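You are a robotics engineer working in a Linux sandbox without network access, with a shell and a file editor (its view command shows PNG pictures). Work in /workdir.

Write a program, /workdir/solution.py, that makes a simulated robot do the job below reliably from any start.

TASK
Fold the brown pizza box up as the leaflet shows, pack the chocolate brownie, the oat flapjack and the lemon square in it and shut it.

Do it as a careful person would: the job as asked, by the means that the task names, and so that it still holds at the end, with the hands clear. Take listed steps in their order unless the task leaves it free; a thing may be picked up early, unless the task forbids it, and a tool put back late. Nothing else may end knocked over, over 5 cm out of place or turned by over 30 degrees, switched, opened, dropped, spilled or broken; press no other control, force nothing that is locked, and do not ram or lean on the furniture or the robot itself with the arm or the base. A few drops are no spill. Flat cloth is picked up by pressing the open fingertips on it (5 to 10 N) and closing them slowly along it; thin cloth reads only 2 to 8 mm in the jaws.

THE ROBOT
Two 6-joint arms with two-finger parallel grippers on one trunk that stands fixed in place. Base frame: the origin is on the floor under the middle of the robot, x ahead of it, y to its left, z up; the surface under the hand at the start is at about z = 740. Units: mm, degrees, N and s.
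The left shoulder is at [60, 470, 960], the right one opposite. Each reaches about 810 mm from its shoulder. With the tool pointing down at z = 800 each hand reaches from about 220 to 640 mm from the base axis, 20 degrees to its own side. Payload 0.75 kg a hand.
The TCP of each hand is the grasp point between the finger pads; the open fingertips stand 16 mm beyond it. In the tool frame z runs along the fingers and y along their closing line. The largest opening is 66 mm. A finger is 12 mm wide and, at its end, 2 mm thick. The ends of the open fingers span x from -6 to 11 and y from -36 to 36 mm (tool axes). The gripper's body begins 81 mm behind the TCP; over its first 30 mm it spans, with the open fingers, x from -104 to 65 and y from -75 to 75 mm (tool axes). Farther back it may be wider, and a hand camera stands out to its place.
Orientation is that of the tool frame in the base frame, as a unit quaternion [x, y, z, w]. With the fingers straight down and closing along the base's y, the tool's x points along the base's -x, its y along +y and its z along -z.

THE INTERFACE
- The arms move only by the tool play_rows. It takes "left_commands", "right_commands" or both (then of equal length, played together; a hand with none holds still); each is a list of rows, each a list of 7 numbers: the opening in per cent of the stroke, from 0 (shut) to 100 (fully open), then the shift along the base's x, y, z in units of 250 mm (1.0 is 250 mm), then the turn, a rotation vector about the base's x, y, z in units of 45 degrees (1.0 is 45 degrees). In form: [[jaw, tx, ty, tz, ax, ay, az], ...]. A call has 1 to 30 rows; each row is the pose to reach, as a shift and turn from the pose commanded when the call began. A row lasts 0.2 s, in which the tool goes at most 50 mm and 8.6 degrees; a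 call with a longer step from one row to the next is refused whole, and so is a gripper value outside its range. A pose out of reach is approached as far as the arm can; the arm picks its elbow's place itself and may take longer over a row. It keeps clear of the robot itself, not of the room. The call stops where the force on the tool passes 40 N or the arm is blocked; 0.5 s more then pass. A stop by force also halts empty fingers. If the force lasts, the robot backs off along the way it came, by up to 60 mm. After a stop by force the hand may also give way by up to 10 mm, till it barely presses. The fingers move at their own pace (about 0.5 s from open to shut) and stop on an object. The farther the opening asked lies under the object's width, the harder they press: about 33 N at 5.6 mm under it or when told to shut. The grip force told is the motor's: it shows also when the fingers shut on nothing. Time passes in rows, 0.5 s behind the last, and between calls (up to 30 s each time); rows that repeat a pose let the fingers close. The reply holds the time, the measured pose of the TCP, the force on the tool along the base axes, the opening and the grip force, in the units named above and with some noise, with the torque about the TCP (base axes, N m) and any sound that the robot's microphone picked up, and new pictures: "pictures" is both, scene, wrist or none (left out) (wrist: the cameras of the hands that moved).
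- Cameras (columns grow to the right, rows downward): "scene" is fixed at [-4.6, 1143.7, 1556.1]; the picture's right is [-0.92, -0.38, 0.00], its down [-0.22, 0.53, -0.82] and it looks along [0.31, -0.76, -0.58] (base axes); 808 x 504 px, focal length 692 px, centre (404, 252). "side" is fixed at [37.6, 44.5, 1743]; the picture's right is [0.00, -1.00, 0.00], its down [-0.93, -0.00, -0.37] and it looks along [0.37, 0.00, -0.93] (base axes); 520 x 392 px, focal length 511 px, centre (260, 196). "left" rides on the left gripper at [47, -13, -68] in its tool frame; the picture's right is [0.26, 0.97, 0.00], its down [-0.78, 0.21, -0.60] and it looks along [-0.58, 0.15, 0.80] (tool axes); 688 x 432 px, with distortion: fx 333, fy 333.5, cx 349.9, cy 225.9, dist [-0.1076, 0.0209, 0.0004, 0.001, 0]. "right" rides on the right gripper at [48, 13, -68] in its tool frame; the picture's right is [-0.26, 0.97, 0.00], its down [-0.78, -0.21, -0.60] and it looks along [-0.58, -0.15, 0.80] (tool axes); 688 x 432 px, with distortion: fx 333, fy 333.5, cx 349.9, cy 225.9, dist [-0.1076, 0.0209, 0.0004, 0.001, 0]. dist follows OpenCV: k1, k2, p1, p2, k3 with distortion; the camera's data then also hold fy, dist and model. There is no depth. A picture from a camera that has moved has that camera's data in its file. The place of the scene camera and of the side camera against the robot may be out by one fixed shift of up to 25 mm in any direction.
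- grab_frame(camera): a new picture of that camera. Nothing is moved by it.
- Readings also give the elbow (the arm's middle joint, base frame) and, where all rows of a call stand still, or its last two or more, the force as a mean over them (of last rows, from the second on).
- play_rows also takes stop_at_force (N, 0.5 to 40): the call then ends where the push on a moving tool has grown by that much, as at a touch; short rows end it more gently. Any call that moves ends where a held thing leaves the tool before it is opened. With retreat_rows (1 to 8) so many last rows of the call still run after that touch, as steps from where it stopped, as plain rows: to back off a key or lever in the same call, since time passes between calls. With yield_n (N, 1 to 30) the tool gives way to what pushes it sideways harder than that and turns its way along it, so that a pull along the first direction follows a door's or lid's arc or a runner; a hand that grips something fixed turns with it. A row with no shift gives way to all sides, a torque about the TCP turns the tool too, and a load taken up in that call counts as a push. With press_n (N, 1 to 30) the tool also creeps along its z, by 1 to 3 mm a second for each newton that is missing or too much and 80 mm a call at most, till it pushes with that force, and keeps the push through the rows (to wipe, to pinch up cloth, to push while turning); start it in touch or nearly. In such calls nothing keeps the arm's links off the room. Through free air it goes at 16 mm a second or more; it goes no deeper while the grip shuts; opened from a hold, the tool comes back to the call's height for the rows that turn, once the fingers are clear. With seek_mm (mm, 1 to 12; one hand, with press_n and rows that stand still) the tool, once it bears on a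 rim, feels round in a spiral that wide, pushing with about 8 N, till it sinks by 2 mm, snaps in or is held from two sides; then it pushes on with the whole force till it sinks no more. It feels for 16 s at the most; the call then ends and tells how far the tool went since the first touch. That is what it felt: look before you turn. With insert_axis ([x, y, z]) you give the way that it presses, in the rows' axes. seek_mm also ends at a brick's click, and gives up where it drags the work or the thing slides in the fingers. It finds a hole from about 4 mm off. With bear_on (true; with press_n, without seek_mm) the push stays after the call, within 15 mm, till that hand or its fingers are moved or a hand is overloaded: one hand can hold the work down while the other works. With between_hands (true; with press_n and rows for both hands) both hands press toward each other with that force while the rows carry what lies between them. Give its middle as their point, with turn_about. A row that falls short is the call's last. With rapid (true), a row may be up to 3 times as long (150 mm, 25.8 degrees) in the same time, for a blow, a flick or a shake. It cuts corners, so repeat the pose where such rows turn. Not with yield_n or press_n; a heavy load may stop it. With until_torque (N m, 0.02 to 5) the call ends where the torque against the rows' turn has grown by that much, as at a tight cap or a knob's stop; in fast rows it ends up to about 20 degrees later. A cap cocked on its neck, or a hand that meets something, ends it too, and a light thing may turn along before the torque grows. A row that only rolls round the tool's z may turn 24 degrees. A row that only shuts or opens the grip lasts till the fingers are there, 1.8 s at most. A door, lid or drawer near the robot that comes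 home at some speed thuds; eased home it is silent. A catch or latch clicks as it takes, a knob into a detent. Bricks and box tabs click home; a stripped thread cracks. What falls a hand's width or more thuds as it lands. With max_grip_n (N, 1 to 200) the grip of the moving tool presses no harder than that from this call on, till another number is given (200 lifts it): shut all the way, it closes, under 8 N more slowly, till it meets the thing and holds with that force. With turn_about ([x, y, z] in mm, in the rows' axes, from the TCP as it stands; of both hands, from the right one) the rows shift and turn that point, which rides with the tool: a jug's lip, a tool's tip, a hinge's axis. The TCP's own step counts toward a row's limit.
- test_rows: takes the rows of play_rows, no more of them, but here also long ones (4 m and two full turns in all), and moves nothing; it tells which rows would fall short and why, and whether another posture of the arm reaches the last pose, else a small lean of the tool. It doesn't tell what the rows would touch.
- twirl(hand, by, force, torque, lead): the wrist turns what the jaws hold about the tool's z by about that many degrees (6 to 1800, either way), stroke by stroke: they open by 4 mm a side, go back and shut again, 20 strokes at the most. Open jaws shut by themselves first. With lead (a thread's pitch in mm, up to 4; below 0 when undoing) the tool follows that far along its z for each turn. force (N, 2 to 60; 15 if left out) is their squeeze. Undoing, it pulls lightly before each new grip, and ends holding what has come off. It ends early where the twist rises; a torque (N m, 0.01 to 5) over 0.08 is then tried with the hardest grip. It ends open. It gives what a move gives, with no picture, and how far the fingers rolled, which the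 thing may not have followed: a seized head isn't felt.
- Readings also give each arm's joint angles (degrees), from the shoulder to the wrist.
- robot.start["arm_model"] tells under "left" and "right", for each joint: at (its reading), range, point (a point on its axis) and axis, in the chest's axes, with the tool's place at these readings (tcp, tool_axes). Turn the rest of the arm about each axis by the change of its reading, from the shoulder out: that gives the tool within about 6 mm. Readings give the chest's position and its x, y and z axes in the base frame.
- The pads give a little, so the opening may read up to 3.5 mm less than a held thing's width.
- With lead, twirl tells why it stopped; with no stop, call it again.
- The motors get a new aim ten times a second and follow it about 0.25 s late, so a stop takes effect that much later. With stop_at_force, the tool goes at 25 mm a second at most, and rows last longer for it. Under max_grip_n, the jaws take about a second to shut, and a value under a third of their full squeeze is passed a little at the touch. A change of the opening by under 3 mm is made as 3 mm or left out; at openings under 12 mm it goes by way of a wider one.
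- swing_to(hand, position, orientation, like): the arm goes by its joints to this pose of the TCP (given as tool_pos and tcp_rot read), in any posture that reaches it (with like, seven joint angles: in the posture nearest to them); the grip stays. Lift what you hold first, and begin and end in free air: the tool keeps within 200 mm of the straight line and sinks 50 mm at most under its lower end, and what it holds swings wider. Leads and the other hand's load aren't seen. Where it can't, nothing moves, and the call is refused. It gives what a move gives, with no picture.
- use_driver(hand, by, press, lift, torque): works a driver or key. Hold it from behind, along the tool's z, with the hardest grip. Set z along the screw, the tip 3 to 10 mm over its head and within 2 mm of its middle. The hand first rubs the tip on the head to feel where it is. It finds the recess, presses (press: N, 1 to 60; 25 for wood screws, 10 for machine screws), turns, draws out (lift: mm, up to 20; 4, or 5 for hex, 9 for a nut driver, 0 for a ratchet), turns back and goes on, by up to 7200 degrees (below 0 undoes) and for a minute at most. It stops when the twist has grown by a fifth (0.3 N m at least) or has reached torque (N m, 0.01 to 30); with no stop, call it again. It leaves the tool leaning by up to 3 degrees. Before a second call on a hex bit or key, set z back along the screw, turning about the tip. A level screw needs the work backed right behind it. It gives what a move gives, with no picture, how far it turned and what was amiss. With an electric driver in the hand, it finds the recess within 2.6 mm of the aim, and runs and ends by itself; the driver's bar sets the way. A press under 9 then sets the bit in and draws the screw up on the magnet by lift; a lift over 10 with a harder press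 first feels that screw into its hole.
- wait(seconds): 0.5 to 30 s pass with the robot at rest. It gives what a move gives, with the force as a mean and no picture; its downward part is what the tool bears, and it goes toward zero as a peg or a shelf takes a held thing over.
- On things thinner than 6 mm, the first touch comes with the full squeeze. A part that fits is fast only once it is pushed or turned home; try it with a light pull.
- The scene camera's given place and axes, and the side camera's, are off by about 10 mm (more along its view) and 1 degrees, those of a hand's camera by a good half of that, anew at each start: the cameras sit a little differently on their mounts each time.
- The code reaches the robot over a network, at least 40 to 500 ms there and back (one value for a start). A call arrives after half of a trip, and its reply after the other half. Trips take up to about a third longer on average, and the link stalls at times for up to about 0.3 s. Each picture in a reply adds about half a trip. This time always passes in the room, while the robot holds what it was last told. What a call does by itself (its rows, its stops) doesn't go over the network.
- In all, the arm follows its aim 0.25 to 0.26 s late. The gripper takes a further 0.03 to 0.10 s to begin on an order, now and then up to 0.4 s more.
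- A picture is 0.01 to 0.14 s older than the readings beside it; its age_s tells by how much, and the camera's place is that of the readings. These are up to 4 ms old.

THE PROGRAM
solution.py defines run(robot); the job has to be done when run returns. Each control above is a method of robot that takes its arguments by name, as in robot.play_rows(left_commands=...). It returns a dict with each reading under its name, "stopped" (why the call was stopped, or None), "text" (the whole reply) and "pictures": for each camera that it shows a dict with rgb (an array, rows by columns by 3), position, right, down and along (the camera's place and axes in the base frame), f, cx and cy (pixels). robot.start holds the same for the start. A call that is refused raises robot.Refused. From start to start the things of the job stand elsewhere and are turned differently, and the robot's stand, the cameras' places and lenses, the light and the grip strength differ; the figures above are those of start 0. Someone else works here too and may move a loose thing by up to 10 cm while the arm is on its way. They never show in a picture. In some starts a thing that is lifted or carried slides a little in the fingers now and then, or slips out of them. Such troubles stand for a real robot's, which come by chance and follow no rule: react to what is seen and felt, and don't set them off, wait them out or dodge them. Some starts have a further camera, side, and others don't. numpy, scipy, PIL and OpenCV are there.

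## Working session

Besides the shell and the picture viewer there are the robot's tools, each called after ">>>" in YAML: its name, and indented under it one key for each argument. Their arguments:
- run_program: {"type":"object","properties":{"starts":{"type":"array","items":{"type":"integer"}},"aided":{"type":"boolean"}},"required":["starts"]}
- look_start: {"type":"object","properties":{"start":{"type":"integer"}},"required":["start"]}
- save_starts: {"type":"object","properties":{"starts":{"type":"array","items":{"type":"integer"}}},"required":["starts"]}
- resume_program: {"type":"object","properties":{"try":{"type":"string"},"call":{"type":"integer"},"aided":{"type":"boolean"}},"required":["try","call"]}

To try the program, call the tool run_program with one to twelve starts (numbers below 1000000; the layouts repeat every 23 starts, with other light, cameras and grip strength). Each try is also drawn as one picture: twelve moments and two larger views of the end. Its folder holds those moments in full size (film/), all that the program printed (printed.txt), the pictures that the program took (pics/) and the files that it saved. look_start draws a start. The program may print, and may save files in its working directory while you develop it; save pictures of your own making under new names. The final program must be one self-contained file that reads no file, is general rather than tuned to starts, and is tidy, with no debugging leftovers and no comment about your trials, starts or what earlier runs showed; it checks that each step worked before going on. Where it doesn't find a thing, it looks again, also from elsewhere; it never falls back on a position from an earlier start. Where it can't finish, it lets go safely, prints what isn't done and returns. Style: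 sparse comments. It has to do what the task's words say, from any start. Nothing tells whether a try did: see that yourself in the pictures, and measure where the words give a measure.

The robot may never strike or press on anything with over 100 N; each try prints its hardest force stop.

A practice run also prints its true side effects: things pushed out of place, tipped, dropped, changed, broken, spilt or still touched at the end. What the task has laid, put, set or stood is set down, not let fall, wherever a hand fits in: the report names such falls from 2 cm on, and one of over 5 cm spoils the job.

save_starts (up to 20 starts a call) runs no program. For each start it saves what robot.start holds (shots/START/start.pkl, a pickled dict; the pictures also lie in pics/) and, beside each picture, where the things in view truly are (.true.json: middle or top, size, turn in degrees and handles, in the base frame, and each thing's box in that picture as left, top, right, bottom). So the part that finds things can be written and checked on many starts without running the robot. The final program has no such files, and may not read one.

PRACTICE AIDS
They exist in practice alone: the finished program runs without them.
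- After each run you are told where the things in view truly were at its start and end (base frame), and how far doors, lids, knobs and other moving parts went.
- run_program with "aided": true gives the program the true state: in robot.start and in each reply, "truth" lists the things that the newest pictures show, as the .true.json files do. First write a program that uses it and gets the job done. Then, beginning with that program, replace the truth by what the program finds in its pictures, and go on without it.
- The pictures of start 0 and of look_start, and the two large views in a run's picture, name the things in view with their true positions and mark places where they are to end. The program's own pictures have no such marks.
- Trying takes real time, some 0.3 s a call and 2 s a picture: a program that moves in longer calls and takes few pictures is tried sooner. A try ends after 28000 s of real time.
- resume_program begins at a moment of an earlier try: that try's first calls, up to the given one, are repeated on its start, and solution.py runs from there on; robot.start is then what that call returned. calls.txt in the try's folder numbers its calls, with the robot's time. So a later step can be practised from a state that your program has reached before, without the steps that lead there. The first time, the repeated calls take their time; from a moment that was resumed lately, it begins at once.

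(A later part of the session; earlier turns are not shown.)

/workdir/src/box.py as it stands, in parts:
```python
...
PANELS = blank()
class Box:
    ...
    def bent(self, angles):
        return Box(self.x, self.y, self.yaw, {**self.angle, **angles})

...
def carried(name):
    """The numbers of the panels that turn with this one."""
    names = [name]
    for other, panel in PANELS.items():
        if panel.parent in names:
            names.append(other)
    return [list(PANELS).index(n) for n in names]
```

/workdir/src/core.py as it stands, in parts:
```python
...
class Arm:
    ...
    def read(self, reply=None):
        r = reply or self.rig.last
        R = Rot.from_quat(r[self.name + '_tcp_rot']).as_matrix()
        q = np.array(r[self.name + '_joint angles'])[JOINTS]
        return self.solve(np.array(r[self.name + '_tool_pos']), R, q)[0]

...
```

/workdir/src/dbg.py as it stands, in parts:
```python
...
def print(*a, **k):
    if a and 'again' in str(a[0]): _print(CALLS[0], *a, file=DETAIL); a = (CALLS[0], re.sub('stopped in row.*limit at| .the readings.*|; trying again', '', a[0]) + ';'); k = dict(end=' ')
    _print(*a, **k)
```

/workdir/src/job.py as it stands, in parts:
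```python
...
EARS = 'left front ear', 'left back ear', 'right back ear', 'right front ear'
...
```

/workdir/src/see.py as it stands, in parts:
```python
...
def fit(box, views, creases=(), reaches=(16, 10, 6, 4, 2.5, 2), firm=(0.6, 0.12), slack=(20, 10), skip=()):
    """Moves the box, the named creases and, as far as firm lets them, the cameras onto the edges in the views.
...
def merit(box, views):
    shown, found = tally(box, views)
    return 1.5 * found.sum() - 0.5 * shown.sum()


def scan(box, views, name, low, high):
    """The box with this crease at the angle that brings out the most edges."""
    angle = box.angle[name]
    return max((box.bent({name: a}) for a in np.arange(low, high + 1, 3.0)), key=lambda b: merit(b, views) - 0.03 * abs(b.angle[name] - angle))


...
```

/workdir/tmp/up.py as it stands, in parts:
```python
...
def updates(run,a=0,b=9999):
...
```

```bash
cd /workdir; cat tmp/up.py; cat tmp/pic.py; cat d.sh; cat src/dbg.py; ls runs | tail -20
```

```text
exec(open('/workdir/tmp/lib.py').read())
def updates(run,a=0,b=9999):
    L=pickle.load(open(f'/workdir/runs/{run}/log.pkl','rb')); pics=[]
    sf=sorted(glob.glob(f'/workdir/runs/{run}/state_*.pkl'))[0]; gains={x['name']:x.get('gains',np.ones(3)) for x in pickle.load(open(sf,'rb'))['arms']}
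    for r in L:
        if r.get('pictures') and set(r['pictures'])&{'left','right'} and 'who' in r: pics.append(r['pictures'])
        if 'update' in r and a<=r['update']['n']<=b:
            u=r['update']; V=[]
            for P,(p,R) in zip(pics[-len(u['views']):],u['views']):
                h=list(P)[0]; V.append(View(dict(P[h],rgb=cv2.imdecode(P[h]['rgb'],1)),p,R,gains[h],h))
            yield u,V
exec(open('/workdir/tmp/lib.py').read())
# pic.py RUN n1 n2 ... (nearest pictures at or after the calls)
run=sys.argv[1]; L=pickle.load(open(f'/workdir/runs/{run}/log.pkl','rb')); ims=[]
for n in sys.argv[2:]:
    r=next(r for r in L if r.get('pictures') and r['n']>=int(n))
    for c,p in r['pictures'].items():
        im=cv2.imdecode(p['rgb'],1)[...,::-1].copy() if p['rgb'].ndim<3 else p['rgb'][...,::-1].copy(); cv2.putText(im,f"{r['n']} {c}",(5,25),0,.8,(0,0,255),2); ims.append(im)
sheet(ims,cols=3 if len(ims)>4 else 2,w=460 if len(ims)>4 else 560)
s=pickle.load(open(f'/workdir/runs/{run}/state_survey.pkl','rb')); print('edge',s['st']['table'][0])
#!/bin/bash
# d.sh RUN [from] [to]
f=$(ls -d /workdir/runs/$1* | head -1); [ -d /workdir/runs/$1 ] && f=/workdir/runs/$1
awk -v a=${2:-0} -v b=${3:-99999} '$1>=a && $1<=b' $f/detail.txt | grep -v -E "${SKIP:-look\.|snap|hold\.|land\.|slide|park|sync}" | cut -c1-${W:-130}


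import pickle, time, traceback, sys
np.set_printoptions(suppress=True, precision=1, linewidth=200)
LOG = []; TRUTH = {}; PREV = {}; STATE = {}
NAMES = {'left side': 'left side', 'right side': 'right side', 'front wall': 'front', 'wall top': 'top', 'inner wall': 'inner', 'back wall': 'back', 'lid': 'lid', 'lid flap': 'flap', 'left lid wing': 'left wing', 'right lid wing': 'right wing', 'left front ear': 'left front ear', 'right front ear': 'right front ear', 'left back ear': 'left back ear', 'right back ear': 'right back ear'}
SH = {'left side': 'LS', 'right side': 'RS', 'front': 'FW', 'top': 'WT', 'inner': 'IW', 'back': 'BW', 'lid': 'LID', 'flap': 'FL', 'left wing': 'LW', 'right wing': 'RW', 'left front ear': 'LFE', 'right front ear': 'RFE', 'left back ear': 'LBE', 'right back ear': 'RBE'}
TB = Box(0, 0, 0); CALLS = [0]; VERBOSE = [1]
DETAIL = open('detail.txt', 'w')
def say(*a):
    print(CALLS[0], *a); print(CALLS[0], *a, file=DETAIL)
def detail(*a):
    print(CALLS[0], *a, file=DETAIL)
    if VERBOSE[0] > 1: print(CALLS[0], *a)
def absorb(r):
    for x in r.get('truth') or []:
        n = x['name'].replace('brown pizza ', '').replace('box ', ''); TRUTH[n] = x
        if n in NAMES: TB.angle[NAMES[n]] = x['now']
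        if n == 'box': TB.x, TB.y, TB.yaw = *x['centre'][:2], x['yaw']
def changes():
    if 'box' not in TRUTH: return ''
    s = ''; t = TRUTH['box']
    b = f" T {TB.x:.0f},{TB.y:.0f},{TB.yaw:.0f}" + (f" z{t['centre'][2]-741.5:.0f} t{t['tilt']}" if t['tilt'] or t['centre'][2] > 743 else '')
    if b != PREV.get('b'): s += b
    PREV['b'] = b
    for n in CAKES:
        if n in TRUTH:
            x = TRUTH[n]; c = f" {n.split()[1][:4]}{TB.local(vec(*x['centre'])).round().astype(int) if abs(TB.local(vec(*x['centre']))[:2]).max()<100 else np.int32(x['centre'])}{x['yaw']:.0f}" + (f"t{x['tilt']}" if x['tilt'] else '')
            if c != PREV.get(n): s += c
            PREV[n] = c
    for n in SH:
        if abs(TB.angle[n] - PREV.get(n, 0)) > .9: s += f" {SH[n]}={TB.angle[n]:.0f}"; PREV[n] = TB.angle[n]
    return s
class Spy:
    def __init__(s, robot): s.r = robot; s.start = robot.start; s.Refused = robot.Refused; absorb(robot.start); LOG.append(dict(robot.start, n=CALLS[0]))
    def __getattr__(s, name):
        def call(**k):
            who = [f.name for f in traceback.extract_stack()[:-1] if f.name not in ('play', 'follow', 'wrapped', 'run', '<module>', 'call', '_run_code', '_run_module_as_main', 'persist')][-3:]
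            if SPY_PICS and name == 'play_rows' and k.get('pictures') == 'none' and set(who) & SPY_PICS: k['pictures'] = 'wrist'
            r = getattr(s.r, name)(**k); CALLS[0] += 1; absorb(r)
            LOG.append(dict({a: b for a, b in r.items() if a not in ('pictures', 'text', 'truth')}, n=CALLS[0], who=who, pictures={c: dict(p, rgb=cv2.imencode('.png', p['rgb'])[1]) for c, p in (r.get('pictures') or {}).items()}))
            line = '.'.join(who)
            j = STATE.get('job')
            if name == 'play_rows' and j:
                a = j.left if 'left_commands' in k else j.right; j.last = r; b = j.box or TB
                line += f" {a.name[0]}{b.local(a.at(vec(3.5,0,16))).round().astype(int)} F{(np.array(r[a.name+'_force'])@b.R).round().astype(int)} w{a.width():.0f}/{a.squeeze():.0f}"
            detail(line + changes())
            if r.get('stopped'): detail('STOP', line, r['stopped'][:90])
            for l in r.get('text', '').split('\n'):
                if re.search('heard', l): detail('!!', who[-2:], l[:100])
            return r
        return call
SPY_PICS = set(); KEEP_PICS = True
def mark(j, tag):
    b = j.box
    print(CALLS[0], tag, end='; ')
    detail('==', tag, f'box {b.x:.0f},{b.y:.0f},{b.yaw:.0f}', ' '.join(f'{SH[n]}={b.angle[n]:.0f}' + (f'({TB.angle[n]:.0f})' if TRUTH and abs(TB.angle[n] - b.angle[n]) > 2.5 else '') for n in SH if abs(b.angle[n]) > .5))
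    st = {k: v for k, v in vars(j).items() if k not in ('robot', 'last', 'arms', 'left', 'right', 'box', 'table', 'cakes')}; st['table'] = (j.table.edge, np.int16(j.table.gap))
    pickle.dump(dict(call=CALLS[0], cakes={n: (c.p, c.yaw) for n, c in j.cakes.items()}, box=(b.x, b.y, b.yaw, b.angle), st=st, tb=(TB.x, TB.y, TB.yaw, TB.angle), arms=[{k: v for k, v in vars(a).items() if k != 'rig'} for a in j.arms], cams=list(j.robot.start['pictures'])), open(f'state_{tag}.pkl', 'wb'))
def restore(robot, blob):
    s = min(map(pickle.loads, blob), key=lambda s: sum(np.abs(a['q'] - a['error'][:6] - np.array(robot.start[a['name'] + '_joint angles'])[JOINTS]).sum() for a in s['arms']))
    CALLS[0] = s['call']; TB.x, TB.y, TB.yaw, TB.angle = s['tb']
    j = Job.__new__(Job); j.robot = Spy(robot); j.last = robot.start; vars(j).update(s['st']); j.box = Box(*s['box'])
    j.gains = s['st'].get('gains', dict.fromkeys(s['cams'], np.ones(3))); j.unsure = s['st'].get('unsure', {}); j.clicks = s['st'].get('clicks', 0); j.cakes = {n: Cake(n, *c) for n, c in s.get('cakes', {}).items()}
    j.table = Table.__new__(Table); j.table.grid = Grid((450, 200), (400, 650), 4); j.table.edge, j.table.gap = s['st']['table']
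    j.robot.start = dict(robot.start, pictures=dict.fromkeys(s['cams']))
    j.arms = j.left, j.right = Arm.__new__(Arm), Arm.__new__(Arm)
    for a, d in zip(j.arms, s['arms']): a.adrift = False; a.gains = np.ones(3); vars(a).update(d); a.rig = j
    return j
BLOB = None
def guard(f):
    def run(robot):
        try:
            j = STATE['job'] = restore(robot, BLOB) if BLOB else Job(Spy(robot))
            f(j)
        except Trouble as e: say('TROUBLE', str(e)[:70], [f.name for f in traceback.extract_tb(e.__traceback__)][2:]); j.retire()
        except Exception as e: say('CRASH', repr(e)[:200], [(f.name, f.lineno) for f in traceback.extract_tb(e.__traceback__)][2:])
        finally: pickle.dump(LOG, open('log.pkl', 'wb')); DETAIL.close()
    return run
_calibrate = calibrate
def calibrate(box, sights):
    b, a = _calibrate(box, sights); detail('cal', [len(s) for s in sights.values()], round(a, 2), *[x.error[:9] for x in sights]); return b, a
_update = Job.update
def update(j, views, guess=None):
    before = j.box; scans = dict(j.unsure); ok = _update(j, views, guess); b = j.box
    LOG.append(dict(update=dict(before=(before.x, before.y, before.yaw, before.angle), scans=scans, n=CALLS[0], views=[(v.p, v.R) for v in views], truth=(TB.x, TB.y, TB.yaw, dict(TB.angle)))))
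    (say if VERBOSE[0] else detail)(f'see{len(views)} {ok} {b.x:.0f},{b.y:.0f},{b.yaw:.0f}', ' '.join(f'{SH[n]}={b.angle[n]:.0f}' + (f'({TB.angle[n]:.0f})' if TRUTH else '') for n in SH if n in scans or TRUTH and abs(TB.angle[n] - b.angle[n]) > 4))
    return ok
Job.update = update
_follow = Arm.follow
def follow(a, steps, **o):
    r = _follow(a, steps, **o)
    LOG.append(dict(follow=a.name, q=a.q.copy(), slip=a.slip.copy(), push=a.push.copy(), lead=a.lead(a.q, a.slip, a.push), read=a.read() + a.offset, force=r[a.name + '_force'], n=CALLS[0], who=LOG[-1].get('who')))
    return r
Arm.follow = follow
_spot = spot
def spot(view, name, centre, half, box):
    c = _spot(view, name, centre, half, box); x = TRUTH.get(name)
    LOG.append(dict(spot=dict(name=name, centre=centre, half=half, box=(box.x, box.y, box.yaw, box.angle), view=(view.p, view.R), truth=x, n=CALLS[0])))
    m = 90 if 'brow' in name else 180
    detail('spot', name, half, (f"err {c.p[:2] - x['centre'][:2]} z{c.p[2] - 740:.0f} {(c.yaw - x['yaw'] + m / 2) % m - m / 2:.1f}" if x else f'{c.p}') + f' {c.likeness(view):.2f}' if c else None)
    return c
_carry = Job.carry
def carry(j, cake, goal, grasp, swing):
    detail('carry', cake.name, cake.p, grasp.arm.name, grasp.lean, grasp.aside, j.box.local(goal)[:2], round(swing)); return _carry(j, cake, goal, grasp, swing)
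Job.carry = carry
_print = print
def print(*a, **k):
    if a and 'again' in str(a[0]): _print(CALLS[0], *a, file=DETAIL); a = (CALLS[0], re.sub('stopped in row.*limit at| .the readings.*|; trying again', '', a[0]) + ';'); k = dict(end=' ')
    _print(*a, **k)
100_start35
100_start36
100_start43
100_start45
101_start25
101_start26
101_start27
101_start28
101_start29
101_start30
101_start43
101_start45
102_start25
102_start27
102_start28
102_start30
102_start32
102_start33
102_start34
102_start38
```

```bash
cd /workdir; cat src/cake.py; cat tmp/lib.py; cat tmp/ed.py
```

```text
CAKES = {'chocolate brownie': (46, 46, 20), 'oat flapjack': (70, 34, 19), 'lemon square': (56, 40, 19)}
# Weights of tint, redness and light that bring each cake out; glare on the lemon's icing calls for a second set.
HUES = {'chocolate brownie': [(0, 1, -0.25)], 'oat flapjack': [(1, -1, 0)], 'lemon square': [(1, -1, 0), (1, -2.3, 0)]}
BOARD = 8.0
GENTLE = 2.5


class Cake:
    def __init__(self, name, p, yaw):
        self.name, self.p, self.yaw, self.size = name, p, yaw, vec(*CAKES[name])

    def corners(self):
        return self.p + np.array(list(product((-0.5, 0.5), (-0.5, 0.5), (0, 1)))) * self.size @ turn(Z, self.yaw).T

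    def rim(self, eye, *gaps):
        """Points so many mm outside of the outline that the cake has from the eye, level with its top."""
        P, top = self.corners(), self.p[2] + self.size[2]
        P = eye + (P - eye) * (eye[2] - top) / (eye[2] - P[:, 2:])
        a = P[cv2.convexHull(np.float32(P[:, :2]), returnPoints=False)[:, 0]]
        rim = np.array([(p + t * (q - p), unit(np.cross(q - p, Z))) for p, q in zip(a, np.roll(a, -1, 0))
                        if np.linalg.norm(q - p) > 25 for t in np.linspace(0.1, 0.9, 12)])
        return np.array([rim[:, 0] + gap * rim[:, 1] for gap in gaps])

    def contrast(self, view, gap):
        hue, opened = view.sample(self.rim(view.p, -gap, -gap / 2, gap / 2, gap), view.hue, view.open)
        return (hue[:2] - hue[2:]).mean(0) * (opened.min(0) > 0.99)

    def refined(self, view):
        def moved(x):
            return Cake(self.name, self.p + (*x[:2], 0), self.yaw + 2 * x[2])

        x = np.zeros(3)
        for gap in (5, 2):
            x = minimize(lambda x: -np.tanh(3 * moved(x).contrast(view, gap)).mean(), x, method='Nelder-Mead',
                         options={'initial_simplex': np.r_[[x], x + gap / 2 * np.eye(3)], 'xatol': 0.1}).x
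        return moved(x)

    def likeness(self, view):
        """The share of the outline along which the picture shows this cake's colour ending."""
        contrast = self.contrast(view, 3)
        redness, tint = map(np.median, view.sample(self.rim(view.p, -9), view.redness, view.tint))
        return np.mean(contrast > max(0.05, 0.3 * np.median(contrast))) * (tint > BROWN) * ((redness > 0.44 * tint) == ('brownie' in self.name))

    def settled(self, view, box):
        """The cake put on what it is seen to lie on: the box's floor, the board or the table."""
        tint, clear = view.sample(Grid(self.p, 200, 8).points, view.tint, view.clear)
        around, seen = view.sample(self.rim(view.p, 6, 9), view.tint, view.open)
        board = np.percentile(around[seen > 0.99], 70) > np.percentile(tint[clear > 0.99], 15) + 0.1
        z = TABLE + (CARD if abs(box.local(self.p)[:2]).max() < 85 else BOARD * board)
        ray = self.p + self.size[2] / 2 * Z - view.p
        return Cake(self.name, self.p + ray * (z - self.p[2]) / ray[2], self.yaw).refined(view)

    def inside(self, box, spare=0):
        """Whether the cake lies on the box's floor, clear of where the lid's wings and flap come down."""
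        x, y, _ = box.local(self.corners()).T
        return abs(x).max() < 71 - spare and -73 + spare < y.min() and y.max() < 85 - spare


def candidates(view, name, centre, half, box):
    top = TABLE + BOARD + CAKES[name][2]
    grid, patch = Grid(centre, half + 60, 3, top), Grid(centre, 60, 3, top)
    hue, seen = view.sample(grid.points, view.hue, view.open)
    seen *= (box.cast(view.p, grid.points.reshape(-1, 3)).min(0) > 1).reshape(seen.shape)
    scores = []
    for yaw in range(0, 180, 15):
        body = patch.cover([Cake(name, vec(*centre[:2], TABLE + BOARD), yaw).corners()], view.p)
        (n, a, aa), (m, b, bb) = ([cv2.filter2D(seen * hue ** k, -1, np.float32(part / part.sum()), borderType=cv2.BORDER_CONSTANT) for k in range(3)]
                                  for part in (body, cv2.dilate(body, np.ones((7, 7))) - body))
        a, aa, b, bb = a / (n + 1e-3), aa / (n + 1e-3), b / (m + 1e-3), bb / (m + 1e-3)
        scores.append((a - b) / np.sqrt(abs(aa - a * a) + abs(bb - b * b) + 0.004) * (n > 0.9) * (m > 0.6))
    scores = np.array(scores)
    for _ in range(3):
        k, j, i = np.unravel_index(scores.argmax(), scores.shape)
        if scores[k, j, i] > 0.8:
            yield Cake(name, vec(*grid.points[j, i, :2], TABLE + BOARD), 15.0 * k).refined(view).settled(view, box)
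        scores[:, max(j - 12, 0):j + 12, max(i - 12, 0):i + 12] = 0


def spot(view, name, centre, half, box):
    """The cake, if the view shows it within half mm of the centre; else None."""
    for a, b, c in HUES[name]:
        view.hue = a * view.tint + b * view.redness + c * view.light
        best = max(candidates(view, name, centre, half, box), key=lambda cake: cake.likeness(view), default=None)
        if best and best.likeness(view) > (0.68 if 'brownie' in name else 0.8):
            return best


PAD = vec(3.5, 0, 8)
HOVER = vec(14, 0, -105)
Grasp = namedtuple('Grasp', 'cost arm width heading lean aside')


def grasp_pose(grasp, p, swing=0.0):
    """The tool at a cake whose underside is at p."""
    R = turn(Z, grasp.heading + swing) @ frame(-Z, Y) @ turn(Y, grasp.lean) @ turn(X, grasp.aside)
    rise = 4 + 6 * abs(sin(grasp.lean)) + 8 * cos(grasp.lean) + grasp.width / 2 * abs(sin(grasp.aside))
    return p + rise * Z - R @ PAD, R


def holds(grasp):
    return abs(grasp.arm.width() - grasp.width + 3) < 7


def fits(box, cakes, p, R, jaw):
    """Whether the gripper stands clear of the box and the cakes."""
    body = [(x, y, -81) for x in range(-104, 66, 13) for y in range(-75, 76, 15)] + [(x, y, -55) for x in (30, 48, 65) for y in (-35, 0, 35)]
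    fingers = [(x * (8.5 + 0.2 * h) + 2.5, y * (jaw / 2 + 2 + 0.33 * h), 16 - h) for x in (-1, 0, 1) for y in (-1, 1) for h in range(0, 90, 8)]
    points = p + np.array(body + fingers) @ R.T
    x, y, z = box.local(points).T
    walls = (abs(x) < 90) & (abs(y + 1.5) < 94) & ((abs(x) > 79.5) | (abs(y - 2) > 79.5))
    lid = (abs(x) < 90) & (y > 89) & (z < ((y - 89) * sin(box.angle['back']) + 44) / cos(min(box.angle['back'], 80)))
    touching = [(abs((points - cake.p) @ turn(Z, cake.yaw)) < cake.size * (0.5, 0.5, 1) + 2).all(1).any() for cake in cakes]
    return not (lid.any() or (walls & (z < 55)).any() or any(touching))


def grasps(arms, box, cake, others):
    """The ways in which a hand can take the cake, the most upright first."""
    found = []
    for arm, quarter, lean, aside in product(arms, range(4), range(-35, 36, 5), (0, -10, 10)):
        width = cake.size[1 - quarter % 2]
        grasp = Grasp(abs(lean) + 3 * abs(aside) + 40 * (width > 50), arm, width, cake.yaw + 90 * quarter, lean, aside)
        p, R = grasp_pose(grasp, cake.p)
        if (width < 60 and arm.spans(p, R) and fits(box, others, p, R, min(66, width + 20))
                and arm.ease([(p, R), (p + 61 * Z, R), (p + R @ HOVER, R)]) > 3):
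            found.append(grasp)
    return sorted(found, key=lambda grasp: grasp.cost)


def carriage(box, grasp, start, goal, swing):
    """Poses that take a cake from above its place to above the goal, low except over the box's wall; a cake may slide down in the jaws."""
    way = [(start + t * (goal - start), t * swing) for t in np.linspace(0, 1, 13)]
    return [grasp_pose(grasp, vec(*p[:2], TABLE + np.interp(abs(box.local(p)[:2]).max(), (140, 175), (69, 45))), a) for p, a in way]


def delivery(box, others, cake, options, goal):
    """The best grasp, and the turn on the way, with which the cake can be set down at the goal."""
    for grasp in options:
        a, b = (p - grasp.arm.points[1] for p in (cake.p, goal))
        natural = np.degrees(np.arctan2(b[1], b[0]) - np.arctan2(a[1], a[0]))
        for swing in natural + np.array(sorted(range(-135, 136, 15), key=abs)):
            p, R = grasp_pose(grasp, goal, swing)
            if (p[0] > 290 and grasp.arm.spans(p + 66 * Z, R, 4) and Cake(cake.name, goal, cake.yaw + swing).inside(box, 4)
                    and fits(box, others, p, R, grasp.width + 12) and grasp.arm.ease(carriage(box, grasp, cake.p, goal, swing)[::3] + [(p, R)]) > 3):
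                return grasp, swing


def packing(arms, box, cakes, names, pull=ORIGIN):
    """Finds places in the box for the named cakes, each with room for any turn; returns the first one's, with its grasp and turn."""
    lying = [cake for cake in cakes.values() if cake.name not in names]
    radius = {name: np.hypot(*CAKES[name][:2]) / 2 for name in names}
    options = {name: grasps(arms, box, cakes[name], [cake for cake in cakes.values() if cake.name != name]) for name in names}

    @cache
    def gap(p):
        return min([99] + [np.linalg.norm(np.maximum(abs((box(*p, 0) - c.p) @ turn(Z, c.yaw)) - c.size / 2, 0)[:2]) for c in lying])

    @cache
    def plan(name, p):
        return delivery(box, lying, cakes[name], options[name], box(*p, CARD))

    ranked = []
    for places in product(*[list(product(np.linspace(r - 72, 72 - r, 5), np.linspace(r - 68, 77 - r, 5))) for r in radius.values()]):
        chosen = list(zip(names, places))
        room = min([8] + [gap(p) - radius[name] for name, p in chosen]
                   + [np.hypot(p[0] - q[0], p[1] - q[1]) - radius[a] - radius[b] for (a, p), (b, q) in combinations(chosen, 2)])
        if room > 0 and all(plan(*choice) for choice in chosen):
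            ranked.append((sum(plan(*choice)[0].cost for choice in chosen) - 3 * room - pull @ box(*places[0], 0), places[0]))
    if ranked:
        p = min(ranked)[1]
        return box(*p, CARD), *plan(names[0], p)
import sys,pickle,time,glob,os; sys.path.insert(0,'/workdir/dev')
for f in('core','box','see','act','cake','job'):
    if os.path.exists(f'/workdir/src/{f}.py'): exec(compile(open(f'/workdir/src/{f}.py').read(),f,'exec'))
import util
np.set_printoptions(suppress=True,precision=2,linewidth=200)
def draw(view,box,reach=3):
    im=np.ascontiguousarray(view.rgb[...,::-1].astype(np.uint8)); e=view.edges(box,reach)
    for (u,v),f,s,fr in zip(view.project(e.points),e.found,e.shown,e.free):
        cv2.circle(im,(int(u*8),int(v*8)),10,(0,255,0) if f and fr else (255,255,0) if f else (0,0,255) if s else (255,0,255),-1,cv2.LINE_AA,3)
    return im
def sheet(ims,cols=3,w=430,out='/workdir/tmp/m.png'):
    ims=[cv2.resize(i,(w,int(w*.63)),interpolation=cv2.INTER_AREA) for i in ims]; ims+=[ims[0]*0]*(-len(ims)%cols)
    cv2.imwrite(out,np.vstack([np.hstack(ims[i:i+cols]) for i in range(0,len(ims),cols)]))
class Fake: pass
def load(run,stage='survey'):
    d=([f'/workdir/runs/{run}'] if os.path.isdir(f'/workdir/runs/{run}') else glob.glob(f'/workdir/runs/{run}*'))[0]; L=pickle.load(open(d+'/log.pkl','rb')); s=pickle.load(open(d+f'/state_{stage}.pkl','rb'))
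    for r in L:
        for p in (r.get('pictures') or {}).values():
            if p['rgb'].ndim<3: p['rgb']=cv2.imdecode(p['rgb'],1)
    j=Job.__new__(Job); j.last=L[0]; vars(j).update(s['st']); j.table=Table.__new__(Table); j.table.grid=Grid((450,200),(400,650),4); j.table.edge,j.table.gap=s['st'].get('table',(0,0)); j.box=Box(*s['box']); j.arms=j.left,j.right=Arm.__new__(Arm),Arm.__new__(Arm)
    for a,x in zip(j.arms,s["arms"]): a.gains=np.ones(3); vars(a).update(x); a.rig=j
    return j,L
LAY=[(359,222,-12),(517,308,-8),(450,213,-1),(434,145,12),(476,266,30),(446,151,-17),(495,248,20),(518,336,-17),(377,170,-36),(468,246,-13),(382,184,-19),(459,170,35),(505,173,-2),(450,52,17),(393,93,12),(392,124,0),(361,100,-25),(465,60,-6),(453,99,31),(477,100,9),(355,76,-19),(489,234,-3),(308,284,18)]
EDGE=[206,318,270,273,314,308,298,218,209,279,193,266,209,310,257,254,234,266,321,308,199,260,154]
def fake(s):
    r=Fake(); r.start=pickle.load(open(f'/workdir/shots/{s}/start.pkl','rb')); return Job(r)
import json
def things(s):
    T={}
    for f in glob.glob(f'/workdir/shots/{s}/**/*.true.json',recursive=True):
        d=json.load(open(f)); d=d if isinstance(d,list) else d.get('things',d)
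        for x in d: T[x['name']]=x
    return T
def world(s):
    j=fake(s); T=things(s)
    j.cakes={n:Cake(n,vec(*T[n]['centre'][:2],748),T[n]['yaw']) for n in CAKES}
    f=j.cakes['oat flapjack']; t=j.table=Table.__new__(Table); t.grid=g=Grid((450,200),(400,650),4); t.edge=EDGE[s]
    board=f.p+np.array([(a*55,b*125,0) for a in(-1,1) for b in(-1,1)])@turn(Z,f.yaw+4).T
    free=1-cv2.dilate(g.cover([board]),np.ones((3,3))); free[(g.points[...,0]>630)&(g.points[...,1]>20)&(g.points[...,1]<450)]=0
    t.gap=4*(cv2.distanceTransform(free,cv2.DIST_L2,5)-cv2.distanceTransform(1-free,cv2.DIST_L2,5))
    j.box=Box(*LAY[s]); return j
DONE={**dict.fromkeys(PANELS,90.0),'base':0,'left tab':0,'right tab':0,'back':41,'lid':0,'flap':55}
def sub(f,a,b,n=1):
    f='/workdir/src/'+f+'.py'; s=open(f).read(); assert s.count(a)==n,(f,a,s.count(a)); open(f,'w').write(s.replace(a,b))
```

```bash
cd /workdir; SKIP='snap|hold\.|park|sync|gaze|slide\.(move|go)|hover|land\.|leave|touch' W=150 ./d.sh 102_start34 160 240; echo; SKIP='snap|hold\.|park|sync|gaze|slide\.(move|go)|hover|land\.|leave|touch' W=150 ./d.sh 102_start38 165 190; python3 tmp/pic.py 102_start34 187 190 193 196
```

```text
160 stroke.rock.move l[112  20   2] F[-9  4  4] w64/0 T 408,233,1 RS=30
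161 fold.stroke.move l[104  19 114] F[ 3 -2 -4] w66/0
162 see1 None 415,233,1 RS=17(30) LFE=-5(-11) LBE=-4(-12)
164 see2 True 411,233,1 RS=32(30) LFE=-5(-11) LBE=-4(-12)
165 fold.peek.go l[107  21 116] F[-9  5  0] w66/0
169 fold.stroke.move l[96 23  1] F[3 0 8] w54/6 T 409,232,1 RS=32
170 fold.stroke.grip l[90 21  2] F[-2  1 16] w12/9 T 408,232,1 LS=87 RS=69
171 fold.bend.move l[87 22  2] F[10 -4  1] w3/18 T 410,232,1 RS=86
172 fold.bend.move l[87 21  8] F[ 2  1 17] w12/21 T 407,232,1 RS=114
173 fold.bend.move l[86 20  4] F[-7  3  8] w2/9 T 409,233,0 RS=88
174 fold.bend.move l[93 22  8] F[-1  0  2] w50/0 T 404,234,-1 RS=63
176 see1 None 411,233,1 RS=32(63) LFE=-5(-11) LBE=-4(-12)
178 see2 True 407,235,-1 RS=63(63) LFE=-5(-11) LBE=-4(-12)
179 fold.peek.go l[ 97  23 115] F[-8  3 -1] w66/0
180 fold.sweep.move l[105  20  15] F[1 0 2] w66/0
181 fold.sweep.move l[75 20 13] F[ 9 -5 -4] w66/0
183 sweep.rock.move l[54 20 12] F[-1  1 19] w24/6 RS=144 RFE=-16 RBE=-16
184 fold.sweep.wait RS=148 RFE=-28 RBE=-28
185 sweep.rock.move l[74 21  8] F[-6  3  4] w66/0 T 401,236,-1 RS=88 RFE=-13 RBE=-13
187 see1 None 407,235,-1 RS=63(88) LFE=-5(-11) RFE=0(-13) LBE=-4(-12) RBE=0(-13)
189 see2 None 407,235,-1 RS=63(88) LFE=-5(-11) RFE=0(-13) LBE=-4(-12) RBE=0(-13)
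189 see2 None 407,235,-1 RS=63(88) LFE=-5(-11) RFE=0(-13) LBE=-4(-12) RBE=0(-13)
191 see3 None 407,235,-1 RS=63(88) LFE=-5(-11) RFE=0(-13) LBE=-4(-12) RBE=0(-13)
191 see3 None 407,235,-1 RS=63(88) LFE=-5(-11) RFE=0(-13) LBE=-4(-12) RBE=0(-13)
193 see3 None 407,235,-1 RS=63(88) LFE=-5(-11) RFE=0(-13) LBE=-4(-12) RBE=0(-13)
193 see3 None 407,235,-1 RS=63(88) LFE=-5(-11) RFE=0(-13) LBE=-4(-12) RBE=0(-13)
194 peek.look.fixed_views
195 peek.look.fixed_views
199 see2 None 407,223,-1 RS=63(88) LFE=-5(-11) RFE=0(-13) LBE=-4(-12) RBE=0(-13)
199 see2 None 407,223,-1 RS=63(88) LFE=-5(-11) RFE=0(-13) LBE=-4(-12) RBE=0(-13)
201 see3 None 407,223,-1 RS=63(88) LFE=-5(-11) RFE=0(-13) LBE=-4(-12) RBE=0(-13)
201 see3 None 407,223,-1 RS=63(88) LFE=-5(-11) RFE=0(-13) LBE=-4(-12) RBE=0(-13)
202 peek.look.fixed_views
203 peek.look.fixed_views
207 see2 None 407,223,-1 RS=63(88) LFE=-5(-11) RFE=0(-13) LBE=-4(-12) RBE=0(-13)
207 see2 None 407,223,-1 RS=63(88) LFE=-5(-11) RFE=0(-13) LBE=-4(-12) RBE=0(-13)
209 see3 None 407,223,-1 RS=63(88) LFE=-5(-11) RFE=0(-13) LBE=-4(-12) RBE=0(-13)
209 see3 None 407,223,-1 RS=63(88) LFE=-5(-11) RFE=0(-13) LBE=-4(-12) RBE=0(-13)
210 peek.look.fixed_views
211 peek.look.fixed_views
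211 the box is not found; trying again
217 see2 None 407,227,-1 RS=63(88) LFE=-5(-11) RFE=0(-13) LBE=-4(-12) RBE=0(-13)
217 see2 None 407,227,-1 RS=63(88) LFE=-5(-11) RFE=0(-13) LBE=-4(-12) RBE=0(-13)
219 see3 None 407,227,-1 RS=63(88) LFE=-5(-11) RFE=0(-13) LBE=-4(-12) RBE=0(-13)
219 see3 None 407,227,-1 RS=63(88) LFE=-5(-11) RFE=0(-13) LBE=-4(-12) RBE=0(-13)
220 look.fixed_views
221 look.fixed_views
225 see2 None 407,223,-1 RS=63(88) LFE=-5(-11) RFE=0(-13) LBE=-4(-12) RBE=0(-13)
225 see2 None 407,223,-1 RS=63(88) LFE=-5(-11) RFE=0(-13) LBE=-4(-12) RBE=0(-13)
227 see3 None 407,223,-1 RS=63(88) LFE=-5(-11) RFE=0(-13) LBE=-4(-12) RBE=0(-13)
227 see3 None 407,223,-1 RS=63(88) LFE=-5(-11) RFE=0(-13) LBE=-4(-12) RBE=0(-13)
228 look.fixed_views
229 look.fixed_views
233 see2 None 407,223,-1 RS=63(88) LFE=-5(-11) RFE=0(-13) LBE=-4(-12) RBE=0(-13)
233 see2 None 407,223,-1 RS=63(88) LFE=-5(-11) RFE=0(-13) LBE=-4(-12) RBE=0(-13)
235 see3 None 407,223,-1 RS=63(88) LFE=-5(-11) RFE=0(-13) LBE=-4(-12) RBE=0(-13)
235 see3 None 407,223,-1 RS=63(88) LFE=-5(-11) RFE=0(-13) LBE=-4(-12) RBE=0(-13)
236 look.fixed_views
237 look.fixed_views
237 TROUBLE the box is not found ['persist', 'look']

165 fold.bend.move l[82 19  5] F[-9  6 10] w2/33 T 422,183,-1 RS=90
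166 fold.bend.move l[90 23  6] F[-11   5   2] w50/0 T 417,184,-1 RS=62
168 see1 None 423,182,-1 RS=37(62) LBE=-4(-8)
170 see2 True 416,183,-2 RS=63(62) LBE=-4(-8)
171 fold.peek.go l[ 96  23 115] F[-11   7  -2] w66/0
172 fold.sweep.move l[106  20  15] F[ 3 -2  3] w66/0
173 fold.sweep.move l[75 20 13] F[11 -7 -6] w66/0
175 sweep.rock.move l[57 23 13] F[-4  5 22] w18/6 T 414,185,-2 RS=140 RFE=-7 RBE=-7
176 fold.sweep.wait RS=144 RFE=-23 RBE=-23
177 sweep.rock.move l[75 21 10] F[-7  5  5] w66/0 T 410,185,-2 RS=86 RFE=-8 RBE=-8
179 see1 None 416,183,-2 RS=63(86) RFE=0(-8) LBE=-4(-8) RBE=0(-8)
181 see2 None 416,183,-2 RS=63(86) RFE=0(-8) LBE=-4(-8) RBE=0(-8)
181 see2 None 416,183,-2 RS=63(86) RFE=0(-8) LBE=-4(-8) RBE=0(-8)
183 see3 None 416,183,-2 RS=63(86) RFE=0(-8) LBE=-4(-8) RBE=0(-8)
183 see3 None 416,183,-2 RS=63(86) RFE=0(-8) LBE=-4(-8) RBE=0(-8)
185 see3 True 409,184,-2 RS=87(86) RFE=0(-8) RBE=0(-8)
186 fold.peek.go l[ 78  20 115] F[-11   6  -1] w66/0
186 == sides box 409,184,-2 LS=86 RS=87 LFE=-8 RFE=-4(-8) LBE=-9 RBE=-4(-8)
190 ears.fold_ear.go l[ -93 -124   88] F[  7 -11  -3] w36/0
edge 264.0
```

View /workdir/tmp/m.png

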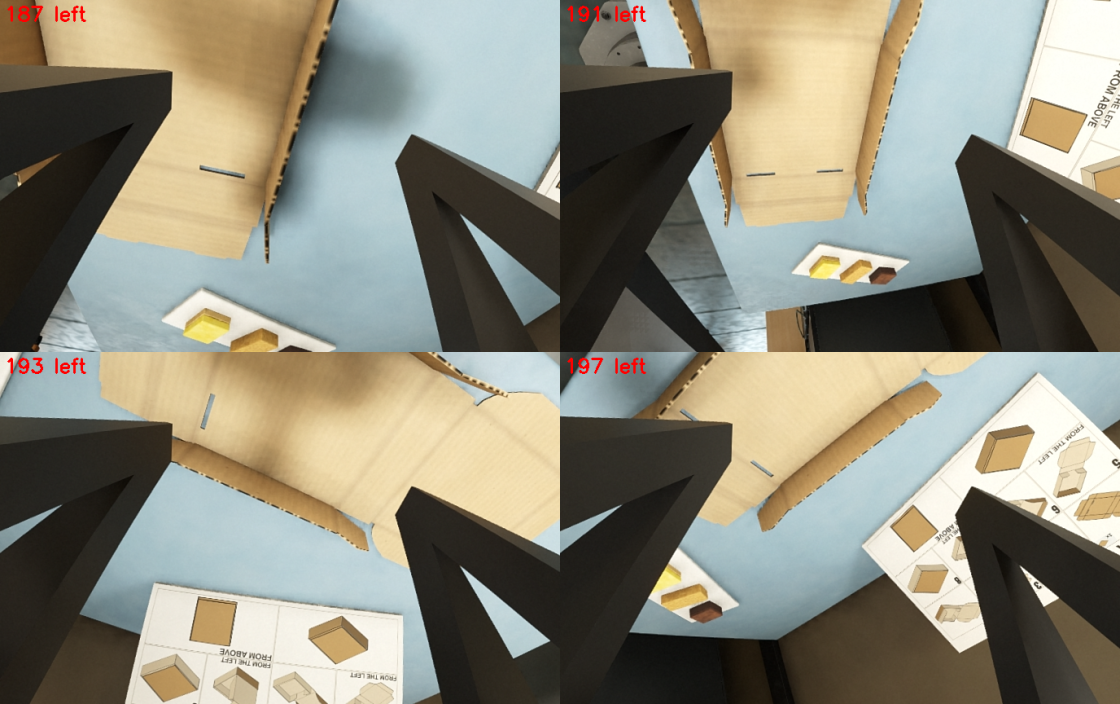

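```bash
cd /workdir; cat > tmp/r1.py <<'EOF'
exec(open('/workdir/tmp/up.py').read())
def rec(guess, views, unsure, ear=3):
    doubts = {name: 3 for name, angle in guess.angle.items() if angle or name in unsure}
    if ear>3:
        for n in EARS:
            if guess.angle[PANELS[n].parent]>20: doubts[n]=ear
    box, met, H = fit(guess, views, doubts, reaches=(25, 16, 10, 6, 4, 2.5, 2), skip=[i for name in unsure for i in carried(name)])
    s=np.sqrt(np.linalg.inv(H).diagonal()[:2].max()); m0=met
    if unsure:
        fits = []
        for shape in (box, *(box.bent({name: pick(span) for name, span in unsure.items()}) for pick in (min, np.mean)))[:len(unsure)]:
            for name in [name for name in PANELS if name in unsure]:
                shape = scan(shape, views, name, *unsure[name])
            fits += [fit(shape, views, {**doubts, **dict.fromkeys(unsure, doubt)}, reaches=reaches)
                     for doubt, reaches in ((20, (16, 10, 6, 4, 2.5, 2)), (4, (4, 2.5, 2)))]
        box, met, _ = max(fits, key=lambda fitted: merit(fitted[0], views))
    return f's{s:.1f} m{met:.2f} {box.x:.0f},{box.y:.0f} RS{box.angle["right side"]:.0f} '+' '.join(f'{box.angle[n]:.0f}' for n in EARS)
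import copy
for run,a,b in(('102_start34',185,210),('102_start38',178,186)):
    seen=set()
    for u,V in updates(run,a,b):
        if u['n'] in seen: continue
        seen.add(u['n']); g=Box(*u['before']); P=[(v.p.copy(),v.R.copy()) for v in V]
        out=[]
        for ear in(3,8):
            for v,(p,R) in zip(V,P): v.p,v.R=p,R
            out.append(rec(g,V,u['scans'],ear))
        print(u['n'],len(V),*out,sep=' | ')
EOF
python3 tmp/r1.py
```

```text
187 | 1 | s3.0 m0.74 405,236 RS88 -5 -4 0 0 | s3.0 m0.74 405,236 RS88 -5 -4 0 -0
189 | 2 | s1.0 m0.77 405,236 RS89 -5 -4 0 0 | s1.0 m0.94 405,236 RS89 -5 -4 -0 -13
191 | 3 | s0.9 m0.74 405,236 RS89 -5 -4 0 0 | s0.9 m0.95 405,236 RS89 -11 -6 -0 -13
193 | 3 | s0.8 m0.81 405,236 RS89 -5 -6 0 0 | s0.7 m1.02 405,236 RS89 -11 -12 -14 -13
199 | 2 | s0.9 m0.78 406,236 RS89 -5 -4 0 0 | s0.8 m0.95 406,236 RS89 -11 -12 -0 -12
201 | 3 | s0.7 m0.81 406,236 RS89 -5 -3 0 0 | s0.7 m1.02 405,236 RS89 -10 -12 -14 -13
207 | 2 | s0.8 m0.81 405,236 RS89 -5 -4 0 0 | s0.8 m0.88 405,236 RS89 -11 -5 -0 -1
209 | 3 | s0.7 m0.79 405,237 RS89 -5 -4 0 0 | s0.7 m1.00 405,237 RS89 -11 -6 -14 -13
179 | 1 | s2.6 m0.80 409,184 RS87 -4 -4 0 0 | s2.6 m1.03 409,184 RS86 -4 -4 0 -8
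181 | 2 | s1.0 m0.83 409,184 RS87 -5 -4 0 0 | s1.0 m1.02 409,184 RS87 -8 -4 -9 -8
183 | 3 | s0.9 m0.84 409,184 RS86 -8 -4 0 0 | s0.9 m1.02 409,184 RS86 -8 -9 -9 -8
185 | 3 | s0.8 m0.89 409,184 RS87 -8 -9 0 0 | s0.7 m1.02 409,184 RS87 -8 -9 -9 -8
```

```bash
cd /workdir; SKIP='snap|hold\.|park|sync|gaze|slide\.(move|go)|hover|leave|peek.go|fold.stroke.move l\[ ?-?[0-9]+ +[0-9]+ +11' W=130 ./d.sh 102_start27 418 500; echo; SKIP='snap|hold\.|park|sync|gaze|slide\.(move|go)|hover|leave|peek.go|fold.stroke.move l\[ ?-?[0-9]+ +[0-9]+ +11' W=130 ./d.sh 102_start30 0 9999 | awk '/== double_wall/{f=1} f{print; if(++n>40) exit}'
```

```text
418 see2 True 401,135,10 FW=89(89)
418 == double_wall box 401,135,10 LS=89 RS=89 FW=89 WT=90 IW=90 LFE=90 RFE=88 LBE=93 RBE=91
428 see2 True 409,150,-10 
430 see1 True 409,150,-10 
431 stroke.land.move l[-96 252  12] F[2 0 4] w66/0
432 land.touch.move l[-97 252   1] F[-1  0 20] w66/0
433 fold.stroke.move l[-92 252   1] F[-8  1 20] w54/10 T 406,152,-9
434 stroke.roll.move l[-92 252   2] F[-6 -1 15] w54/9 LW=1
435 fold.stroke.move l[-92 252   2] F[-1  0 19] w54/9
436 fold.stroke.grip l[-92 252   2] F[-5  0 18] w54/13
437 stroke.roll.move l[-86 252   9] F[-5  0  2] w12/0 T 403,154,-8 LW=0
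438 stroke.rock.move l[-115  252    3] F[ 6  0 -4] w66/1 T 404,154,-8
440 see1 True 408,151,-9 LW=1(0)
441 stroke.land.move l[-96 251  12] F[2 1 3] w66/0
442 land.touch.move l[-97 251   1] F[ 0  1 20] w66/0
443 fold.stroke.move l[-92 251   1] F[-5  0 20] w54/9
444 stroke.roll.move l[-92 251   2] F[-6  1 16] w54/9
445 fold.stroke.move l[-92 251   2] F[-4  0 19] w54/9
446 fold.stroke.grip l[-92 251   2] F[-1  0 19] w54/12
447 stroke.roll.move l[-85 250  12] F[-4  0  7] w27/0 T 402,155,-8
448 stroke.rock.move l[-108  250    3] F[ 6  0 -4] w66/0 T 406,154,-8
450 see1 True 408,151,-8 LW=0(0)
461 see2 True 411,151,-10 
463 see1 True 411,151,-10 
464 stroke.land.move l[-96 251  12] F[ 1 -1  3] w66/0
465 land.touch.move l[-97 252   1] F[ 1  0 19] w66/0
466 fold.stroke.move l[-92 252   1] F[-6  1 17] w55/8 T 407,153,-10
467 stroke.roll.move l[-93 252   2] F[-3 -1 13] w55/8
468 fold.stroke.move l[-92 252   2] F[ 0 -1 18] w55/8 LW=1
469 fold.stroke.grip l[-92 252   2] F[-1  0 18] w55/10
470 stroke.roll.move l[-86 252  11] F[-6  0  5] w22/0 T 404,155,-9 LW=0
471 stroke.rock.move l[-110  251    2] F[ 8  0 -3] w66/0 T 406,154,-9
473 see1 True 408,152,-9 LW=1(0)
474 stroke.land.move l[-96 250  13] F[1 0 3] w66/0
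475 land.touch.move l[-97 251   1] F[ 4  1 17] w66/0
476 fold.stroke.move l[-92 251   1] F[-4  0 18] w54/10 T 405,155,-9
477 stroke.roll.move l[-92 250   2] F[-6  2 15] w54/9 LW=2
478 fold.stroke.move l[-92 251   2] F[ 1  1 19] w54/9
479 fold.stroke.grip l[-92 251   2] F[-1  1 19] w54/16
480 stroke.roll.move l[-86 250   9] F[-7  1  2] w15/0 T 403,156,-8 LW=0
481 stroke.rock.move l[-114  250    3] F[ 6  0 -5] w66/0 T 405,155,-8
483 see1 True 408,153,-8 LW=1(0)
494 see2 True 410,152,-9 
496 see1 True 410,152,-10 
497 stroke.land.move l[-97 251  11] F[1 1 3] w66/0
498 land.touch.move l[-97 252   1] F[ 1 -1 18] w66/0
499 fold.stroke.move l[-93 251   1] F[-8 -2 17] w54/6 T 406,154,-9
500 stroke.roll.move l[-93 251   2] F[-5 -1 15] w54/6 LW=1

429 == double_wall box 383,149,10 LS=89 RS=89 FW=91 WT=90 IW=90 LFE=90 RFE=90 LBE=90 RBE=90
439 see2 True 390,150,0 
441 see1 True 390,150,0 
442 stroke.land.move l[-96 236  11] F[1 1 3] w66/0
443 land.touch.move l[-96 236   2] F[ 0  0 18] w66/0
444 fold.stroke.move l[-92 236   2] F[-7  3 20] w55/6
445 stroke.roll.move l[-92 236   2] F[-6  5 17] w55/6 LW=1
446 fold.stroke.move l[-92 236   2] F[-5  2 24] w55/7
447 fold.stroke.grip l[-92 236   2] F[-6  2 23] w55/13
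448 stroke.roll.move l[-85 235  13] F[-5  1  3] w18/0 T 389,150,0 LW=20
449 stroke.rock.move l[-109  235    4] F[ 6 -1  2] w66/0 T 397,151,1 LW=11
451 see1 None 390,150,0 LW=0(15)
453 see2 True 398,150,1 LW=15(15)
455 stroke.land.move l[-96 237  13] F[ 1 -1  4] w66/0
456 land.touch.move l[-97 238   2] F[ 0  0 22] w66/0
457 fold.stroke.move l[-92 237   2] F[-5  1 18] w52/8 T 395,151,1
458 fold.stroke.grip l[-92 237   2] F[-6  3 17] w52/11
459 stroke.roll.move l[-86 237  16] F[-9  3 12] w36/10 T 398,149,0 LW=49
460 stroke.rock.move l[-105  237    4] F[ 5 -2 -3] w66/0 T 398,150,0 LW=22
462 see1 None 398,150,1 LW=15(22)
464 see2 True 400,149,-0 LW=22(22)
466 stroke.land.move l[-96 237  12] F[0 0 3] w66/0
467 land.touch.move l[-95 237   2] F[ 0  0 21] w66/0
468 fold.stroke.move l[-90 237   2] F[-3  2 16] w52/8 T 397,150,0
469 fold.stroke.grip l[-91 237   2] F[-3  0 20] w50/17
470 stroke.roll.move l[-89 237  17] F[-9  2 14] w28/11 T 398,149,-1 LW=70
471 stroke.rock.move l[-111  236    4] F[ 5 -3 -2] w66/0 LW=32
473 see1 True 401,149,-1 LW=32(32)
474 stroke.land.move l[-96 237  12] F[ 1 -2  4] w66/0
475 land.touch.move l[-96 237   2] F[-2  3 24] w66/0
476 fold.stroke.move l[-89 237   2] F[-4  3 17] w48/0 T 397,149,0
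477 fold.stroke.grip l[-82 235   3] F[ 0  2 18] w6/12 T 396,149,0 LW=80
478 fold.bend.move l[-83 236   3] F[-8  4 16] w2/16 LW=88
479 fold.bend.move l[-80 234   8] F[-12   3  22] w13/22 T 400,148,0 LW=111
480 fold.bend.move l[-80 235   4] F[ 3 -1  5] w2/7 T 397,149,-1 LW=88
481 fold.bend.move l[-90 229   8] F[ 5 -1 -7] w50/0 T 399,148,-1 LW=60
483 see1 True 401,147,-1 LW=61(60)
484 fold.sweep.move l[-101  237   16] F[2 0 4] w66/0
485 fold.sweep.move l[-71 236  16] F[-6  2  2] w66/0
486 sweep.touch.move l[-69 236   5] F[ 4 -2 15] w66/0
487 sweep.rock.move l[-45 236   7] F[ 3 -2 17] w16/0 LW=163
```

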